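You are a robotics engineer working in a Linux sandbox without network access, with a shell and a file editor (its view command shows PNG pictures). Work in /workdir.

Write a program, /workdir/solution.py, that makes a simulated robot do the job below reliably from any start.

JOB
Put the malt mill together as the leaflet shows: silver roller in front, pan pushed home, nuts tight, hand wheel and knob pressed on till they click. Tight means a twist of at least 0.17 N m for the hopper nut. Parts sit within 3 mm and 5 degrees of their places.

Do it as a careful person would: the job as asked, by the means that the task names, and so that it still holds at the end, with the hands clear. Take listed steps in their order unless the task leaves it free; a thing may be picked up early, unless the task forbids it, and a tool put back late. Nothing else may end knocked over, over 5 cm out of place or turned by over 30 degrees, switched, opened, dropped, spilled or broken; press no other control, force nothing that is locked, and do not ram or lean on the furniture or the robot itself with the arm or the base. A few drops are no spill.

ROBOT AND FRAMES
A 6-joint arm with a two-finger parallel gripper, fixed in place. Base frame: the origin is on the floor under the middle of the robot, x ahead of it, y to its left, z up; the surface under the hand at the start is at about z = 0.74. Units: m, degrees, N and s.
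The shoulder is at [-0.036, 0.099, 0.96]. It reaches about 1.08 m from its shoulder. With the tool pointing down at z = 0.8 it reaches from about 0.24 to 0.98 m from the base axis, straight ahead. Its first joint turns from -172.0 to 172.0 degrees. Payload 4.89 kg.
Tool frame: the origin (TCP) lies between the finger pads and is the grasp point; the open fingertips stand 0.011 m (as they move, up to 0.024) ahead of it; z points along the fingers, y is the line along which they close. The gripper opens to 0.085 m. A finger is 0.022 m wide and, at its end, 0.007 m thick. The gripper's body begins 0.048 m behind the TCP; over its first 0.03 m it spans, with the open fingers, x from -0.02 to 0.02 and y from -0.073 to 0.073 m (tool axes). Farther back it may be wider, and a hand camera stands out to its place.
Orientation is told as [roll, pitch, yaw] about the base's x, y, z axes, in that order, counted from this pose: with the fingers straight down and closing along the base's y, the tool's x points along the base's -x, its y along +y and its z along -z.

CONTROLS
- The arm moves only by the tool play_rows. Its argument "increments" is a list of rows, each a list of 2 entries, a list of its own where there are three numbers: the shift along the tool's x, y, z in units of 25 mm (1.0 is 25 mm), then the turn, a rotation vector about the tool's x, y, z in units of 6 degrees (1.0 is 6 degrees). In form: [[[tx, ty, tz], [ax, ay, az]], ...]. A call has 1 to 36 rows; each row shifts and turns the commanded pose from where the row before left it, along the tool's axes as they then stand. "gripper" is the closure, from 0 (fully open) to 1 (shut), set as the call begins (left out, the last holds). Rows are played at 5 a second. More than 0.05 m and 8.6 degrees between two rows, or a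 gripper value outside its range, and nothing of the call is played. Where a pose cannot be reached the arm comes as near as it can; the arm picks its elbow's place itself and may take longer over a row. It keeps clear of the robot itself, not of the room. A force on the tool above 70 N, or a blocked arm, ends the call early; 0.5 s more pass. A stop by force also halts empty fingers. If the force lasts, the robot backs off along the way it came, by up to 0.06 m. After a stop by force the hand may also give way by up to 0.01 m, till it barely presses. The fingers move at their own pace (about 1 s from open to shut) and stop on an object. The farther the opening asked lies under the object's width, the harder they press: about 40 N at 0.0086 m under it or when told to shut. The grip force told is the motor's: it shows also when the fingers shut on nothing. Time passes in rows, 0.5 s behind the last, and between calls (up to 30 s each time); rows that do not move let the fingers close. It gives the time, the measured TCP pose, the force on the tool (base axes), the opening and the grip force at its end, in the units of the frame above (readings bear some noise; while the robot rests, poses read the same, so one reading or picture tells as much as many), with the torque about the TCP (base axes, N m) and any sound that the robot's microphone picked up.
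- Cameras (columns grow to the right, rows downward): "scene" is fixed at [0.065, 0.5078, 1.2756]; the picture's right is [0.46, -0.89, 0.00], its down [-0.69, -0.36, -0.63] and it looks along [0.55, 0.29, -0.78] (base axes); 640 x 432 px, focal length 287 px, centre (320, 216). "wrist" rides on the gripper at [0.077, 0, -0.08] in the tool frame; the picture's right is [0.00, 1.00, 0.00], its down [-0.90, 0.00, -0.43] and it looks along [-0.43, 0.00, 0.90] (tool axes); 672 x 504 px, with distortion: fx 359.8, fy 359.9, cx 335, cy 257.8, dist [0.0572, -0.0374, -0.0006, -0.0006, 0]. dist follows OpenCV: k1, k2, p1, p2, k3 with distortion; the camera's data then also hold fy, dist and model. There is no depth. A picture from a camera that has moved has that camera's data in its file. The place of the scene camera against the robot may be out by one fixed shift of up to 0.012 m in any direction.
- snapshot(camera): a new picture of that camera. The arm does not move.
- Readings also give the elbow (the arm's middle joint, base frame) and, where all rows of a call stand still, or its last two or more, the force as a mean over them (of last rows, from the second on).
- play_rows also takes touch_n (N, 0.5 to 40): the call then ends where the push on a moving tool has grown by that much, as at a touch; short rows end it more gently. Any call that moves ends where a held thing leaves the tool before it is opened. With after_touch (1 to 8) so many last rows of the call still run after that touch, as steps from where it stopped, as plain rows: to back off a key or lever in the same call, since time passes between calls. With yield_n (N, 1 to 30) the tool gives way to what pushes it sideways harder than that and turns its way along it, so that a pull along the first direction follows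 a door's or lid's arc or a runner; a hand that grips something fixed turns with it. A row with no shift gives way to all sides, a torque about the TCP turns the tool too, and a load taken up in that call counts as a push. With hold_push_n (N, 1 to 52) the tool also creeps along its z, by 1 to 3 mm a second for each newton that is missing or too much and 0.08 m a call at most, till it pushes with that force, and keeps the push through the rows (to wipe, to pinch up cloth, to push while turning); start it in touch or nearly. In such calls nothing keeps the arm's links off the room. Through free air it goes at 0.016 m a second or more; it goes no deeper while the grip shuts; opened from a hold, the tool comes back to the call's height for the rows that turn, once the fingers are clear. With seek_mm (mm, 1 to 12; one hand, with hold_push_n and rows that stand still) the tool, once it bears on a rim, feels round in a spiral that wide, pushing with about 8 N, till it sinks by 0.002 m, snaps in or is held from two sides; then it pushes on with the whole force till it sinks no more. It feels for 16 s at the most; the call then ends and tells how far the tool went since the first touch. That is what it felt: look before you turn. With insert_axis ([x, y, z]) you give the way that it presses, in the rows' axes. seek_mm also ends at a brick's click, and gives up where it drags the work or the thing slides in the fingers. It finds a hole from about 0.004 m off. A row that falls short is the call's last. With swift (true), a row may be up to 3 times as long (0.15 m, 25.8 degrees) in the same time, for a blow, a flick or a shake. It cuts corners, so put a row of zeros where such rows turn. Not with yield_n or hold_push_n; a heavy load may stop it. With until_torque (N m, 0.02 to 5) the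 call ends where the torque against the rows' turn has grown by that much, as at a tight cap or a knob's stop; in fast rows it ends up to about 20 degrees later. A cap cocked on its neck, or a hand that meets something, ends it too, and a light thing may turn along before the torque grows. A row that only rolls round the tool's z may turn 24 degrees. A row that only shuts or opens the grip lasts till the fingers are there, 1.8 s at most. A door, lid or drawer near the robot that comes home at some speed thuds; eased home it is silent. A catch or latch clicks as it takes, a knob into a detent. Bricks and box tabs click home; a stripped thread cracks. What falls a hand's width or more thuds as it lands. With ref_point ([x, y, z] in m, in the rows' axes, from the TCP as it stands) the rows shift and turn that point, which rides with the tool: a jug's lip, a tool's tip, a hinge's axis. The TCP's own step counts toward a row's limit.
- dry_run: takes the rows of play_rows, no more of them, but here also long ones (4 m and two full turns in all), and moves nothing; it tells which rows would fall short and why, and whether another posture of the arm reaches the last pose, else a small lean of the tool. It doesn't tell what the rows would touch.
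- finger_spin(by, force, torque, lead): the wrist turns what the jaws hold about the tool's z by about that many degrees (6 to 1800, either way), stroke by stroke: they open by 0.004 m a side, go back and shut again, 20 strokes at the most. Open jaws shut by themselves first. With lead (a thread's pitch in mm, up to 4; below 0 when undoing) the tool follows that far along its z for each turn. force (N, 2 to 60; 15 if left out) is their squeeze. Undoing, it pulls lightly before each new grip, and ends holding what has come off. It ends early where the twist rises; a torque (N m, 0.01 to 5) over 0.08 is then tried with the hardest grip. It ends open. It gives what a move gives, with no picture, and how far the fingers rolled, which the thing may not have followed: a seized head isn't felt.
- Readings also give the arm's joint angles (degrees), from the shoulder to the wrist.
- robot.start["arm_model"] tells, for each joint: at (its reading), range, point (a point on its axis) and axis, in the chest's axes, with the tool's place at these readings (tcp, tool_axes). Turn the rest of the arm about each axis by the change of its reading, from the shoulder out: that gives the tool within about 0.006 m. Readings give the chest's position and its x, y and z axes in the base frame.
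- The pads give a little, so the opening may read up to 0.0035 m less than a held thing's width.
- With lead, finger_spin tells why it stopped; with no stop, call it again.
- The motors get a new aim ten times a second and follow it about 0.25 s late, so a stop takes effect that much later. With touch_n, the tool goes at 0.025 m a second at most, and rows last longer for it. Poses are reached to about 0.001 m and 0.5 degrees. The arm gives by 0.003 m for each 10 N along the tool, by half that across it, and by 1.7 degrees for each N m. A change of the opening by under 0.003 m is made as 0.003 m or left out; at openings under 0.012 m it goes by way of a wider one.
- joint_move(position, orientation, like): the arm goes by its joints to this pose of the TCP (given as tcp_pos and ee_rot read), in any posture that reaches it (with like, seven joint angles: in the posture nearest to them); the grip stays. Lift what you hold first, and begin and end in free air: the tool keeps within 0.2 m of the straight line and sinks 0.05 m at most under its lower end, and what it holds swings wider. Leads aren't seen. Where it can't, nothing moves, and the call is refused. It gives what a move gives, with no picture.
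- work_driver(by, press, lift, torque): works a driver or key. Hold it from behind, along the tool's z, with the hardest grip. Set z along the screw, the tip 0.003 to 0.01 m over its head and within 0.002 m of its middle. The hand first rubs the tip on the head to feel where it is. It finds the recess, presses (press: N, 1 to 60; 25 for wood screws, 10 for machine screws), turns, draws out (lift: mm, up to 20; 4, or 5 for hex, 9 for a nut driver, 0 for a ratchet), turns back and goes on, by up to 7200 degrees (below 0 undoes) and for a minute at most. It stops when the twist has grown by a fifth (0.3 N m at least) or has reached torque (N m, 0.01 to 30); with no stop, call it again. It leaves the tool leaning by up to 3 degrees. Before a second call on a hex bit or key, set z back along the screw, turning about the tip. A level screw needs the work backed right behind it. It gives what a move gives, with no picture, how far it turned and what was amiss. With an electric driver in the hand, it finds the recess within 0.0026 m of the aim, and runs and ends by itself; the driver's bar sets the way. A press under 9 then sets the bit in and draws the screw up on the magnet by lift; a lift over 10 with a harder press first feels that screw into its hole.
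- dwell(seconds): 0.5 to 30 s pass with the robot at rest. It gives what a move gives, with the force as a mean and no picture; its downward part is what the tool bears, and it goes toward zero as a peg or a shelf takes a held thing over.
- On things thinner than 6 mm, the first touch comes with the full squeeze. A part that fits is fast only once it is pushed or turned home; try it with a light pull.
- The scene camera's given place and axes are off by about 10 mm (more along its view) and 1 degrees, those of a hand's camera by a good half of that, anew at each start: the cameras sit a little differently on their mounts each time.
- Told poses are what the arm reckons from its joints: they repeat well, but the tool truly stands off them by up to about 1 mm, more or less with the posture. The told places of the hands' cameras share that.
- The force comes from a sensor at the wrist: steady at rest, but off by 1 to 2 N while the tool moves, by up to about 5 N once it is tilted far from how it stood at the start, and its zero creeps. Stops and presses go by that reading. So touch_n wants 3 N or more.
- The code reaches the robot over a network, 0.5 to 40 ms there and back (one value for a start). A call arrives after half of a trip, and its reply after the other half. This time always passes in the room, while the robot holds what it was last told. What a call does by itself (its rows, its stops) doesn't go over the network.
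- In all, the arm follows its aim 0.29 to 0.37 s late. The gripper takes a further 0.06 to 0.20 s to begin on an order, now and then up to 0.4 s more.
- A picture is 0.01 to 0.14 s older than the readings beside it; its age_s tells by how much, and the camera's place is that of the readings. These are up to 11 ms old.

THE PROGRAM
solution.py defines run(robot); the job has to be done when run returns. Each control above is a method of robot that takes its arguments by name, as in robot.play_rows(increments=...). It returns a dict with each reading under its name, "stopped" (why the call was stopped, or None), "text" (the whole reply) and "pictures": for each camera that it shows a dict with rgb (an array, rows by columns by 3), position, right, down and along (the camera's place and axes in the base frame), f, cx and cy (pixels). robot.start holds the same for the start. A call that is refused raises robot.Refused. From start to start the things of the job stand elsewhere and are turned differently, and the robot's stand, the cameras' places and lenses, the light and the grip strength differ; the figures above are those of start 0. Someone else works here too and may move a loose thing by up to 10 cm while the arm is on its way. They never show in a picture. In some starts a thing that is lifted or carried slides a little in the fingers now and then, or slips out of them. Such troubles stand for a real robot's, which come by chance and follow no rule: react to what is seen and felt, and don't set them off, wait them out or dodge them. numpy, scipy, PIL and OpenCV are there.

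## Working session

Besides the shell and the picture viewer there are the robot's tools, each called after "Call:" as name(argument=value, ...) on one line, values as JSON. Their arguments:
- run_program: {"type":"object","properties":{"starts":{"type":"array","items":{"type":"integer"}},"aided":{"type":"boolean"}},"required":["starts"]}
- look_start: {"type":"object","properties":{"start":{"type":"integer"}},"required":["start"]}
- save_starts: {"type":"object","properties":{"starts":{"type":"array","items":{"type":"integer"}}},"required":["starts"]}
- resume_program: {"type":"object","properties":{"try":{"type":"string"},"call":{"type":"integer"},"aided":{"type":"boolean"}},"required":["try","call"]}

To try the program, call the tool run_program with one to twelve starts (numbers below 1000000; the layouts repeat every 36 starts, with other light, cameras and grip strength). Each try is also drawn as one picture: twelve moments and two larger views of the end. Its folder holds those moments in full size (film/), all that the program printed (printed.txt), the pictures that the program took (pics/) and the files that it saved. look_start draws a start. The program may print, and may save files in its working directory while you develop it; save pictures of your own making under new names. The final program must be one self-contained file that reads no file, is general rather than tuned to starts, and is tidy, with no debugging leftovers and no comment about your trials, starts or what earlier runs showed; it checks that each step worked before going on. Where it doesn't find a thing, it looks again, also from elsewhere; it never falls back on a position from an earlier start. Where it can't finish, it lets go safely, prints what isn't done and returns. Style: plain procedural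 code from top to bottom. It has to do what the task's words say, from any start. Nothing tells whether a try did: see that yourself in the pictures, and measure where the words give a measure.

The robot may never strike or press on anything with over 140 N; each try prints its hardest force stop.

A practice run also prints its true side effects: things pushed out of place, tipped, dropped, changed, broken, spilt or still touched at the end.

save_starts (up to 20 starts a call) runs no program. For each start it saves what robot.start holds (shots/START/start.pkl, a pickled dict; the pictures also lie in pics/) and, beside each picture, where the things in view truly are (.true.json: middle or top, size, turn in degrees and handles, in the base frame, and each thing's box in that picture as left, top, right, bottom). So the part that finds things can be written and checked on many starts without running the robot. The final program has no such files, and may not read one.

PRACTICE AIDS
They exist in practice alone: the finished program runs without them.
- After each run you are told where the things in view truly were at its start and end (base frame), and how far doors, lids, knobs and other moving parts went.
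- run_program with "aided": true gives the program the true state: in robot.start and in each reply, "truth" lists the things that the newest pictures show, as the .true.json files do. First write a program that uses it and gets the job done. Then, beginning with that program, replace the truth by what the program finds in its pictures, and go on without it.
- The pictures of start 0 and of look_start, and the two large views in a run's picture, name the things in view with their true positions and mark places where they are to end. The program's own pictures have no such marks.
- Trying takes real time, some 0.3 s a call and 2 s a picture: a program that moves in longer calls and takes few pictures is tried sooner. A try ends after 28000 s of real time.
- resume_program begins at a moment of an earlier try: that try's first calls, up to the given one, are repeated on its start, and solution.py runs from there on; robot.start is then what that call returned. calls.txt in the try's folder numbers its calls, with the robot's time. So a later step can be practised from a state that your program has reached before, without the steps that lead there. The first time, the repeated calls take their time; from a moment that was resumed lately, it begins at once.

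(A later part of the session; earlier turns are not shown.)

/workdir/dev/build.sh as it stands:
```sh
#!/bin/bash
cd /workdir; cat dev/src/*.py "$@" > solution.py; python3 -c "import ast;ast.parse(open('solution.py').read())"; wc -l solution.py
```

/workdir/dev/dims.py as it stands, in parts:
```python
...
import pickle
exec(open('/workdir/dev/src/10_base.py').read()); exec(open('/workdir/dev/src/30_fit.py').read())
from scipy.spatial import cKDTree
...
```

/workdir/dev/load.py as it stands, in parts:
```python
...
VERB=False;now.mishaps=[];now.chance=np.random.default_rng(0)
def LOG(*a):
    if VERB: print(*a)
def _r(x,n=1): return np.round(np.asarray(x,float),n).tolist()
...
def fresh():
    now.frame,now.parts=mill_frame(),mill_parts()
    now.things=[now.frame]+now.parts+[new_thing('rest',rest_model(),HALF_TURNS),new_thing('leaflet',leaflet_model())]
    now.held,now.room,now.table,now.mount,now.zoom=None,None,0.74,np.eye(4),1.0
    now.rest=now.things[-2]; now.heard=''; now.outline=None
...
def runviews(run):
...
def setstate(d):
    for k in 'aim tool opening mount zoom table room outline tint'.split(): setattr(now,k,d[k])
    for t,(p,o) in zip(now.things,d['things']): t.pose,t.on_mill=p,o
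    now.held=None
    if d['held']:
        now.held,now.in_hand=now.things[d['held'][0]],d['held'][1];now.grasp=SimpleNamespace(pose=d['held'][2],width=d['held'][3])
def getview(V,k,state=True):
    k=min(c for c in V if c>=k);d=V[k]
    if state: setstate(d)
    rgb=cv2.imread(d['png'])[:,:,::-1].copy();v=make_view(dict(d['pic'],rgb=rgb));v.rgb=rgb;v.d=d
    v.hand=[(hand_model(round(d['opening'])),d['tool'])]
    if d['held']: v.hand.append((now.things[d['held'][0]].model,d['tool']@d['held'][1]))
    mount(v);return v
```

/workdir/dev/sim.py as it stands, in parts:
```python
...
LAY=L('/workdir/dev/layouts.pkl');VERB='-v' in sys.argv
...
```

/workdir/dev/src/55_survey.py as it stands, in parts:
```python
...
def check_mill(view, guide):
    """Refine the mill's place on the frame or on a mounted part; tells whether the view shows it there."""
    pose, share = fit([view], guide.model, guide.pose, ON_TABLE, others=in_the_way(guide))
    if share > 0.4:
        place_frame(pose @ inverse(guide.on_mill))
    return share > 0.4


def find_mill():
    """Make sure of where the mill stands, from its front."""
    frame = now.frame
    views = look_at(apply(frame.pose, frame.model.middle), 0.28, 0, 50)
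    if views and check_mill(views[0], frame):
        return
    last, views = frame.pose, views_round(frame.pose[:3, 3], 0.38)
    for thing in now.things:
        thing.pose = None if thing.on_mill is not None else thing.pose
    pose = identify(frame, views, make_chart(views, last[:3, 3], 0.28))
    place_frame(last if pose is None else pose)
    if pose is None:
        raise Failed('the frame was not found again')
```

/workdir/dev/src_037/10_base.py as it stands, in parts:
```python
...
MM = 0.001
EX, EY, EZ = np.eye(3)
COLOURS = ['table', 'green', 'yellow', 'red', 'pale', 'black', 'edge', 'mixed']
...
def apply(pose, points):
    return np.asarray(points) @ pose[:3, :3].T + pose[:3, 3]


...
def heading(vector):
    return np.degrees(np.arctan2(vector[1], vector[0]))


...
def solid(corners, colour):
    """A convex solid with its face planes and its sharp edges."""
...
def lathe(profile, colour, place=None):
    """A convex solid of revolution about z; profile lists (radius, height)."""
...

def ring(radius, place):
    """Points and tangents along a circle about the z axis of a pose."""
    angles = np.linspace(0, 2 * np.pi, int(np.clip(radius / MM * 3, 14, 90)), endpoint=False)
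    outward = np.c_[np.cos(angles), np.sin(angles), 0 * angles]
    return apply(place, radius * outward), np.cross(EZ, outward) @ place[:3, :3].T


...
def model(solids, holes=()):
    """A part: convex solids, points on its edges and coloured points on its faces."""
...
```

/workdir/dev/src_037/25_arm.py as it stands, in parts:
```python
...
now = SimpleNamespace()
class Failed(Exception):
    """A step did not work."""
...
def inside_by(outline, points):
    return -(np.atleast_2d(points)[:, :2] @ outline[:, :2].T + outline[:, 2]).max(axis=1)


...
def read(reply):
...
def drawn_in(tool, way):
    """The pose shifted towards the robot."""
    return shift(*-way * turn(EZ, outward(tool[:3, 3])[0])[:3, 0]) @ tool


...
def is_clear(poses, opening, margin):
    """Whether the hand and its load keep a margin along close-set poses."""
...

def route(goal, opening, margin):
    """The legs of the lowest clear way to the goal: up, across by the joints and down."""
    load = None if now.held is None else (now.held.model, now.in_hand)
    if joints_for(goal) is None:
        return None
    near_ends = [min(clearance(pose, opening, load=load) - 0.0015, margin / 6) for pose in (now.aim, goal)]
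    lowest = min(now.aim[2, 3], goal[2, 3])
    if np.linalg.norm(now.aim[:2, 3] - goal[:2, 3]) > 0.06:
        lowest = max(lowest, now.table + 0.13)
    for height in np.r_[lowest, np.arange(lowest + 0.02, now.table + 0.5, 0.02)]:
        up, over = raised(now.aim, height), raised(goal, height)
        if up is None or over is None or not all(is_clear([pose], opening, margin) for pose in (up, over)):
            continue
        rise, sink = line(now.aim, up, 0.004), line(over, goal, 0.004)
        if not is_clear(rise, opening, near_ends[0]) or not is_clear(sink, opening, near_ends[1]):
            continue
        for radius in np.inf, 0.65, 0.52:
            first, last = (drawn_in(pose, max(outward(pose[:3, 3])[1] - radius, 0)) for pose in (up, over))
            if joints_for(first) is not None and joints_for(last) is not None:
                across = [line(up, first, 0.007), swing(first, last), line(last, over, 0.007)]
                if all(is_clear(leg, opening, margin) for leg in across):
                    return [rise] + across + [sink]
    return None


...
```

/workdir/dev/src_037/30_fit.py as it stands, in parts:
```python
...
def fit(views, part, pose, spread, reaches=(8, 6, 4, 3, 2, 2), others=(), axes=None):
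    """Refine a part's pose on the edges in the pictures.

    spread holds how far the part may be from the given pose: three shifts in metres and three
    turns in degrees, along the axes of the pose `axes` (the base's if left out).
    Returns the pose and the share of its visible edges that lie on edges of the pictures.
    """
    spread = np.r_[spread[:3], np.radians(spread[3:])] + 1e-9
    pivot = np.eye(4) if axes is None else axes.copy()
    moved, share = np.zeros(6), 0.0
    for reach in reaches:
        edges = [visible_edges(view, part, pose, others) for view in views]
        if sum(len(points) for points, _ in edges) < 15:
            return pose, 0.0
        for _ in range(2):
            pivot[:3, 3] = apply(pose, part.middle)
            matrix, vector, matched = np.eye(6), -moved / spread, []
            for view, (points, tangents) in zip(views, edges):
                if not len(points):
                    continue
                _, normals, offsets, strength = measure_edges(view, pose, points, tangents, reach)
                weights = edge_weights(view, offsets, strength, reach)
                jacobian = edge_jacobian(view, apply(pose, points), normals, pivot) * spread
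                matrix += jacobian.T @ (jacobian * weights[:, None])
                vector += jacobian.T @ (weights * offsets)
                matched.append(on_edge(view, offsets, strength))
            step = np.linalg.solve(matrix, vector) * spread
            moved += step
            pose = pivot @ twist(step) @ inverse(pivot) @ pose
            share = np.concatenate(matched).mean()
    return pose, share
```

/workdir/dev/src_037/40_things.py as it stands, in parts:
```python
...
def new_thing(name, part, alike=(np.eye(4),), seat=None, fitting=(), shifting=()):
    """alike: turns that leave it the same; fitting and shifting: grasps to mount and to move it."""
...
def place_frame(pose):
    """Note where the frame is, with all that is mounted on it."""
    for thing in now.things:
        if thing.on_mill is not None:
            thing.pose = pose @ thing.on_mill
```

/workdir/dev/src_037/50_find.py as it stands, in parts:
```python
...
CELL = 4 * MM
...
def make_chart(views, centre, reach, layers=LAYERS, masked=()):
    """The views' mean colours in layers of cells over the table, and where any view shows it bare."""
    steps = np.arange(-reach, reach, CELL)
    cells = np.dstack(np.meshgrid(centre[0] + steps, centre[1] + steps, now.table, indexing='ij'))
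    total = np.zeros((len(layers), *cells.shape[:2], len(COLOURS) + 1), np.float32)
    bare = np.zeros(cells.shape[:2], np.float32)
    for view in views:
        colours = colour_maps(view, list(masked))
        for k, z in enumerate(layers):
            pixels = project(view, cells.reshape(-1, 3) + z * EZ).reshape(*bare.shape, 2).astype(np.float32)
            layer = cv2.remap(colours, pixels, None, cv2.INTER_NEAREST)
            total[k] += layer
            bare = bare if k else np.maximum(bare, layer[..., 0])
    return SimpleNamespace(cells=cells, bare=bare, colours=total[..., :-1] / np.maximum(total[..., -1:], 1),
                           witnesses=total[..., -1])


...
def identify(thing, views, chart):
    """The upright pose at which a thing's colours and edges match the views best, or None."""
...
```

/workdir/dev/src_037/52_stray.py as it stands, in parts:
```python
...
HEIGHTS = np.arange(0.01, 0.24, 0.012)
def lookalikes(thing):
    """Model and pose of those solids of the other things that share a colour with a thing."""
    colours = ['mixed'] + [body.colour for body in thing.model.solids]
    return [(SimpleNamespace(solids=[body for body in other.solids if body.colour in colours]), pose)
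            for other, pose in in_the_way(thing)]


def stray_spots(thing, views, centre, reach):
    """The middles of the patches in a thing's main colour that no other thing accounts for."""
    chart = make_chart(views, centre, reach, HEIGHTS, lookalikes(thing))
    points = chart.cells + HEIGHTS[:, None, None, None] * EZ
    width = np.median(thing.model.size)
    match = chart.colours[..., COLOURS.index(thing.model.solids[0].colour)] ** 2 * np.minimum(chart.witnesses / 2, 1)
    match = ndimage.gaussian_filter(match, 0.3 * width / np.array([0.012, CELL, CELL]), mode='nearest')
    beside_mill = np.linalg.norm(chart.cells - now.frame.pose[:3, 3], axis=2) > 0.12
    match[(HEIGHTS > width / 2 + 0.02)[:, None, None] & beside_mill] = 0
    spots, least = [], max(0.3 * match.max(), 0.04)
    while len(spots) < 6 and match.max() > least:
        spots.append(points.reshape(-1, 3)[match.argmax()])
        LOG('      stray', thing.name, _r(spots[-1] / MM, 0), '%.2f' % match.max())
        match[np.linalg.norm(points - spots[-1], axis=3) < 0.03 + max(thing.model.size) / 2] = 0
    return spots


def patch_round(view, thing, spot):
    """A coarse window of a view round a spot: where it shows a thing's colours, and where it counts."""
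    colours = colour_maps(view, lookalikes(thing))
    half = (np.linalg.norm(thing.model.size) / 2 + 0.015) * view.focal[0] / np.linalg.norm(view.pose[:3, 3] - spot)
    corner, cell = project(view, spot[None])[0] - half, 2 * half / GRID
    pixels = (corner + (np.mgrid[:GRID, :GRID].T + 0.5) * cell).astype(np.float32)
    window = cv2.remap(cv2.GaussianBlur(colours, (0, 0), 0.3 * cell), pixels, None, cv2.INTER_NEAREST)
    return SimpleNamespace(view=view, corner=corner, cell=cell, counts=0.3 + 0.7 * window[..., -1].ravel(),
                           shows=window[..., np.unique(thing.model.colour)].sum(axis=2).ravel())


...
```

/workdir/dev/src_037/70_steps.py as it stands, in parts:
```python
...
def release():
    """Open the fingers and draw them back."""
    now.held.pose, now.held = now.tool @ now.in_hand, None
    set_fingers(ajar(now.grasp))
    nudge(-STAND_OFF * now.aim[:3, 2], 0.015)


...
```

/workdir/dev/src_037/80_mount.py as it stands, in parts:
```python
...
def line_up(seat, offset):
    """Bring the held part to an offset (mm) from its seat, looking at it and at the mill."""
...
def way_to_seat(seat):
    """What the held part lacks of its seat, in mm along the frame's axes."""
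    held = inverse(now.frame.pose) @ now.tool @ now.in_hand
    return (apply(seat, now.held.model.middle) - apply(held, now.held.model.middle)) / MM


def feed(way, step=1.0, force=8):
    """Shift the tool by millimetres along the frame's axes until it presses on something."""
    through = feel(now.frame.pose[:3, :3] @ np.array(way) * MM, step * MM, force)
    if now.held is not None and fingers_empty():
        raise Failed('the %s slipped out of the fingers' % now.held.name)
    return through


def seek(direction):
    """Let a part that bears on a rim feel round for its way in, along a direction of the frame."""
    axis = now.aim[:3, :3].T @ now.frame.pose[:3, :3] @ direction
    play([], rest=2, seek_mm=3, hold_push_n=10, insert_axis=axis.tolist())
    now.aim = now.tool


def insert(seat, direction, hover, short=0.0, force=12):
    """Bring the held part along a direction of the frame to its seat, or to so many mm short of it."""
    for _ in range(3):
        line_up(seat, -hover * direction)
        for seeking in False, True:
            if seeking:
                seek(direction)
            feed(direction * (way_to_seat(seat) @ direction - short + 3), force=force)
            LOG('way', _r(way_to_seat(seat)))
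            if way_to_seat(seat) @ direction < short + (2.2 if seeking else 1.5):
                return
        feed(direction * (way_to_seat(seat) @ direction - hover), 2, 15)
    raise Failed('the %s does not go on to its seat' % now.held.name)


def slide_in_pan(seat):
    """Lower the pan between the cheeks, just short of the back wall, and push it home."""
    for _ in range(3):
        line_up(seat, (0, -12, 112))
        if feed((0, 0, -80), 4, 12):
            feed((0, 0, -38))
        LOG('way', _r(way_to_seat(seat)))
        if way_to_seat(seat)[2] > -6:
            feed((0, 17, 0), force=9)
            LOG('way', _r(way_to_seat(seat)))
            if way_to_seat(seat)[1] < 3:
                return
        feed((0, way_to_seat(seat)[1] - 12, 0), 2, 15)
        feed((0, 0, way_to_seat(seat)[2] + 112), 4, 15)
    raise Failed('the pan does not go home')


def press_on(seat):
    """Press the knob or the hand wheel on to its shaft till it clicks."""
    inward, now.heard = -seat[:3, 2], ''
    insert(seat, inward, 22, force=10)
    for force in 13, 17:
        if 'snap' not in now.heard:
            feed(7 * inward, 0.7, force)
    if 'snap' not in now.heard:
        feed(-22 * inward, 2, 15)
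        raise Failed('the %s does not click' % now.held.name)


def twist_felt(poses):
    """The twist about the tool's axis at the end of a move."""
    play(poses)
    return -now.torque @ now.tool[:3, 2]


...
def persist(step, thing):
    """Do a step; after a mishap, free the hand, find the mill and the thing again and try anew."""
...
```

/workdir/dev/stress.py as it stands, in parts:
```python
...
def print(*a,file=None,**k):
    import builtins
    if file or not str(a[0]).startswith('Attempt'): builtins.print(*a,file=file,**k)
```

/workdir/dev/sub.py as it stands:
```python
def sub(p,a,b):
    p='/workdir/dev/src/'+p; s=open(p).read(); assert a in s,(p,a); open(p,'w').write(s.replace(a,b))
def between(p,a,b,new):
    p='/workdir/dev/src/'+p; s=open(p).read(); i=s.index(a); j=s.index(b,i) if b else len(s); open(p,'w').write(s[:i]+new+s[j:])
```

```bash
cd /workdir && cat > /tmp/a.py <<'E'
import sys;__name__='x';exec(open('/workdir/dev/sim.py').read())
R=[];_p=play
def play(poses,rest=0,**o):
    if now.held is not None and now.held is not now.frame and len(poses)>12 and 'touch_n' not in o:
        m=np.array([apply(p@now.in_hand,now.held.model.middle) for p in poses]);e=inside_by(now.outline,m)
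        R.append((now.held.name,len(poses),e.min(),min(e[0],e[-1]),m[:,2].max()-now.table,max(m[0,2],m[-1,2])-now.table,(e<0.02).sum()))
    return _p(poses,rest,**o)
for c in range(int(sys.argv[1]),int(sys.argv[2])):
    fresh();setstate(LAY[c]);now.chance=np.random.default_rng(0);now.opening=85.;now.stop=''
    persist(face_frame,now.frame)
    for part in now.parts: persist(mount_part,part)
for n in dict.fromkeys(r[0] for r in R):
    A=np.array([r[1:] for r in R if r[0]==n]);print('%-14s n %d rows %.0f edge min %.3f  out by>1cm %d  rows off %d  top mean %.3f max %.3f  ends %.3f'%(n,len(A),A[:,0].mean(),A[:,1].min(),(A[:,1]<np.minimum(A[:,2],0.08)-0.01).sum(),A[:,5].sum(),A[:,3].mean(),A[:,3].max(),A[:,4].mean()))
E
OMP_NUM_THREADS=1 python3 /tmp/a.py 0 18 > /tmp/o1.txt & OMP_NUM_THREADS=1 python3 /tmp/a.py 18 36; wait; cat /tmp/o1.txt
```

```text
pan            n 19 rows 42 edge min -0.048  out by>1cm 11  rows off 33  top mean 0.156 max 0.191  ends 0.141
black roller   n 18 rows 31 edge min 0.229  out by>1cm 0  rows off 0  top mean 0.167 max 0.176  ends 0.127
silver roller  n 18 rows 54 edge min 0.007  out by>1cm 9  rows off 14  top mean 0.162 max 0.200  ends 0.127
keeper         n 36 rows 30 edge min 0.023  out by>1cm 0  rows off 0  top mean 0.183 max 0.199  ends 0.137
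hopper         n 24 rows 28 edge min 0.127  out by>1cm 0  rows off 0  top mean 0.179 max 0.212  ends 0.155
nut            n 37 rows 37 edge min 0.001  out by>1cm 6  rows off 23  top mean 0.177 max 0.237  ends 0.154
guard          n 22 rows 37 edge min 0.080  out by>1cm 0  rows off 0  top mean 0.211 max 0.243  ends 0.186
lid            n 19 rows 41 edge min 0.092  out by>1cm 0  rows off 0  top mean 0.224 max 0.240  ends 0.208
knob           n 18 rows 34 edge min 0.088  out by>1cm 0  rows off 0  top mean 0.119 max 0.120  ends 0.085
hand wheel     n 22 rows 34 edge min 0.071  out by>1cm 0  rows off 0  top mean 0.149 max 0.160  ends 0.081
pan            n 18 rows 45 edge min -0.039  out by>1cm 10  rows off 56  top mean 0.157 max 0.191  ends 0.145
black roller   n 18 rows 32 edge min 0.219  out by>1cm 0  rows off 0  top mean 0.174 max 0.176  ends 0.127
silver roller  n 18 rows 53 edge min 0.002  out by>1cm 5  rows off 10  top mean 0.160 max 0.160  ends 0.127
keeper         n 36 rows 30 edge min 0.035  out by>1cm 0  rows off 0  top mean 0.185 max 0.200  ends 0.137
hopper         n 24 rows 27 edge min 0.203  out by>1cm 0  rows off 0  top mean 0.180 max 0.210  ends 0.155
nut            n 37 rows 36 edge min 0.023  out by>1cm 2  rows off 0  top mean 0.176 max 0.236  ends 0.154
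guard          n 19 rows 38 edge min 0.067  out by>1cm 0  rows off 0  top mean 0.225 max 0.239  ends 0.206
lid            n 20 rows 42 edge min 0.097  out by>1cm 0  rows off 0  top mean 0.220 max 0.246  ends 0.201
knob           n 18 rows 36 edge min 0.093  out by>1cm 0  rows off 0  top mean 0.119 max 0.119  ends 0.085
hand wheel     n 23 rows 33 edge min 0.072  out by>1cm 0  rows off 0  top mean 0.149 max 0.164  ends 0.080
```

```bash
cd /workdir && python3 - <<'E'
exec(open('dev/sub.py').read())
sub('25_arm.py','''def route(goal, opening, margin):''','''def over_table(poses, ends):
    """The poses on a way between two ends, moved outwards where a load would be near the table's edge."""
    middles = np.array([apply(pose @ now.in_hand, now.held.model.middle) for pose in ends + poses])
    inside = inside_by(now.outline, middles)
    wanted = (inside[:2] + 0.3 * np.linalg.norm(middles[2:, None] - middles[:2], axis=2)).min(axis=1)
    return [drawn_in(pose, min(way, 0)) for pose, way in zip(poses, inside[2:] - np.minimum(wanted, 0.09))]


def route(goal, opening, margin):''')
sub('25_arm.py','''                if all(is_clear(leg, opening, margin) for leg in across):
''','''                if load is not None and margin > 0.01:
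                    across = [over_table(leg, [up, over]) for leg in across]
                if all(is_clear(leg, opening, margin) for leg in across):
''')
E
OMP_NUM_THREADS=1 python3 /tmp/a.py 0 18 > /tmp/o1.txt & OMP_NUM_THREADS=1 python3 /tmp/a.py 18 36; wait; cat /tmp/o1.txt
```

```text
pan            n 19 rows 40 edge min 0.078  out by>1cm 0  rows off 0  top mean 0.156 max 0.191  ends 0.141
black roller   n 18 rows 31 edge min 0.229  out by>1cm 0  rows off 0  top mean 0.167 max 0.176  ends 0.127
silver roller  n 18 rows 51 edge min 0.081  out by>1cm 0  rows off 0  top mean 0.162 max 0.200  ends 0.127
keeper         n 36 rows 30 edge min 0.023  out by>1cm 0  rows off 0  top mean 0.183 max 0.199  ends 0.137
hopper         n 24 rows 28 edge min 0.127  out by>1cm 0  rows off 0  top mean 0.179 max 0.212  ends 0.155
nut            n 37 rows 36 edge min 0.048  out by>1cm 0  rows off 0  top mean 0.177 max 0.237  ends 0.154
guard          n 22 rows 37 edge min 0.080  out by>1cm 0  rows off 0  top mean 0.211 max 0.243  ends 0.186
lid            n 19 rows 41 edge min 0.092  out by>1cm 0  rows off 0  top mean 0.224 max 0.240  ends 0.208
knob           n 18 rows 34 edge min 0.088  out by>1cm 0  rows off 0  top mean 0.119 max 0.120  ends 0.085
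hand wheel     n 22 rows 34 edge min 0.071  out by>1cm 0  rows off 0  top mean 0.149 max 0.160  ends 0.081
pan            n 18 rows 41 edge min 0.070  out by>1cm 1  rows off 0  top mean 0.157 max 0.191  ends 0.145
black roller   n 18 rows 32 edge min 0.219  out by>1cm 0  rows off 0  top mean 0.174 max 0.176  ends 0.127
silver roller  n 18 rows 51 edge min 0.086  out by>1cm 0  rows off 0  top mean 0.160 max 0.160  ends 0.127
keeper         n 36 rows 30 edge min 0.035  out by>1cm 0  rows off 0  top mean 0.185 max 0.200  ends 0.137
hopper         n 24 rows 27 edge min 0.203  out by>1cm 0  rows off 0  top mean 0.180 max 0.210  ends 0.155
nut            n 37 rows 36 edge min 0.041  out by>1cm 0  rows off 0  top mean 0.176 max 0.236  ends 0.154
guard          n 19 rows 38 edge min 0.067  out by>1cm 0  rows off 0  top mean 0.225 max 0.239  ends 0.206
lid            n 20 rows 42 edge min 0.097  out by>1cm 0  rows off 0  top mean 0.220 max 0.246  ends 0.201
knob           n 18 rows 36 edge min 0.093  out by>1cm 0  rows off 0  top mean 0.119 max 0.119  ends 0.085
hand wheel     n 23 rows 33 edge min 0.072  out by>1cm 0  rows off 0  top mean 0.149 max 0.164  ends 0.080
```

```bash
cd /workdir && python3 - <<'E'
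exec(open('dev/sub.py').read())
between('80_mount.py','def insert(seat','def slide_in_pan','''def clicked():
    """Whether the last thing heard was the click of a push fit."""
    return now.heard.endswith('snap')


def back_out(way):
    """Draw the held part back by millimetres along the frame's axes; one that is stuck is let go."""
    if not feed(way, 2, 16):
        name = now.held.name
        release()
        raise Failed('the %s is stuck on the mill' % name)


def insert(seat, direction, hover, short=0.0, force=12):
    """Bring the held part along a direction of the frame to its seat, or to so many mm short of it."""
    now.heard = ''
    for _ in range(3):
        line_up(seat, -hover * direction)
        for seeking in False, True:
            if seeking:
                seek(direction)
            feed(direction * (way_to_seat(seat) @ direction - short + 3), force=force)
            LOG('way', _r(way_to_seat(seat)))
            if clicked() or way_to_seat(seat) @ direction < short + (2.2 if seeking else 1.5):
                return
        back_out(direction * (way_to_seat(seat) @ direction - hover))
    raise Failed('the %s does not go on to its seat' % now.held.name)


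''')
sub('80_mount.py','''        feed((0, way_to_seat(seat)[1] - 12, 0), 2, 15)
        feed((0, 0, way_to_seat(seat)[2] + 112), 4, 15)
''','''        back_out((0, way_to_seat(seat)[1] - 12, 0))
        back_out((0, 0, way_to_seat(seat)[2] + 112))
''')
between('80_mount.py','def press_on(seat)','def twist_felt','''def press_on(seat):
    """Press the knob or the hand wheel on to its shaft till it clicks."""
    inward = -seat[:3, 2]
    insert(seat, inward, 22, force=10)
    for force in 13, 17:
        if not clicked():
            feed(7 * inward, 0.7, force)
    if not clicked():
        back_out(-22 * inward)
        raise Failed('the %s does not click' % now.held.name)


''')
sub('50_find.py','''    return SimpleNamespace(cells=cells, bare=bare, colours=total[..., :-1] / np.maximum(total[..., -1:], 1),
                           witnesses=total[..., -1])''','''    for layer in total:
        layer[..., :-1] /= np.maximum(layer[..., -1:], 1)
    return SimpleNamespace(cells=cells, bare=bare, colours=total[..., :-1], witnesses=total[..., -1])''')
between('52_stray.py','def stray_spots','def patch_round','''def stray_spots(thing, views, centre, reach):
    """The middles of the patches in a thing's main colour that no other thing accounts for."""
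    chart = make_chart(views, centre, reach, HEIGHTS, lookalikes(thing))
    cells, width = chart.cells, np.median(thing.model.size)
    match = chart.colours[..., COLOURS.index(thing.model.solids[0].colour)] ** 2 * np.minimum(chart.witnesses / 2, 1)
    match = ndimage.gaussian_filter(match, 0.3 * width / np.array([0.012, CELL, CELL]), mode='nearest')
    beside_mill = np.linalg.norm(cells - now.frame.pose[:3, 3], axis=2) > 0.12
    match[(HEIGHTS > width / 2 + 0.02)[:, None, None] & beside_mill] = 0
    spots, least = [], max(0.3 * match.max(), 0.04)
    while len(spots) < 6 and match.max() > least:
        index, row, column = np.unravel_index(match.argmax(), match.shape)
        spots.append(cells[row, column] + HEIGHTS[index] * EZ)
        LOG('      stray', thing.name, _r(spots[-1] / MM, 0), '%.2f' % match.max())
        for layer, z in zip(match, HEIGHTS):
            layer[np.linalg.norm(cells + z * EZ - spots[-1], axis=2) < 0.03 + max(thing.model.size) / 2] = 0
    return spots


''')
sub('10_base.py','''def ring(radius, place):''','''def moved(body, pose):
    if body.profile is None:
        return solid(apply(pose, body.corners) / MM, body.colour)
    return lathe(body.profile / MM, body.colour, pose @ body.place)


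def ring(radius, place):''')
sub('30_fit.py','moved, share = np.zeros(6), 0.0','total, share = np.zeros(6), 0.0')
sub('30_fit.py','-moved / spread','-total / spread')
sub('30_fit.py','moved += step','total += step')
between('55_survey.py','def find_mill():',None,'''def find_mill():
    """Make sure of where the mill stands: from its front or, if it is not there, from all round."""
    frame = now.frame
    views = look_at(apply(frame.pose, frame.model.middle), 0.28, 0, 50)
    if views and check_mill(views[0], frame):
        return
    last, views = frame.pose, views + views_round(frame.pose[:3, 3], 0.38)
    mounted = [thing for thing in now.things if thing.on_mill is not None]
    whole = new_thing('frame', model([moved(body, thing.on_mill) for thing in mounted for body in thing.model.solids]))
    for thing in mounted:
        thing.pose = None
    pose = identify(whole, views, make_chart(views, last[:3, 3], 0.28))
    place_frame(last if pose is None else pose)
    if pose is None:
        raise Failed('the frame was not found again')
''')
E
cat > /tmp/a.py <<'E'
exec(open('/workdir/dev/load.py').read())
V=runviews('037_start102/');VERB=True
vs=[getview(V,k) for k in (796,798,800,802)];setstate(V[802])
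def look_at(*a): return vs[:1]
def views_round(*a): return vs[1:]
t=time.time();find_mill();print(time.time()-t,now.frame.pose[:3,3],heading(now.frame.pose[:3,0]))
E
python3 /tmp/a.py | tail -24
```

```text
       frame 0.20 0.23 [424.0, -801.0, 738.0] 50
       frame 0.20 0.66 [434.0, -567.0, 739.0] 42
      odd frame [0.34, 0.68]
7.3860039710998535 [ 0.434 -0.567  0.739] -138.11378407032382
```

```bash
cd /workdir
dev/build.sh dev/dbg.py; rm -rf dev/src_038; cp -r dev/src dev/src_038; OMP_NUM_THREADS=1 python3 dev/sim.py 600 603
```

```text
2227 solution.py
600 ok takes 14 cpu 13 h 47 r 0.71 
601 ok takes 16 cpu 11 h 61 r 0.74 
602 ok takes 15 cpu 10 h -50 r 0.70 
```

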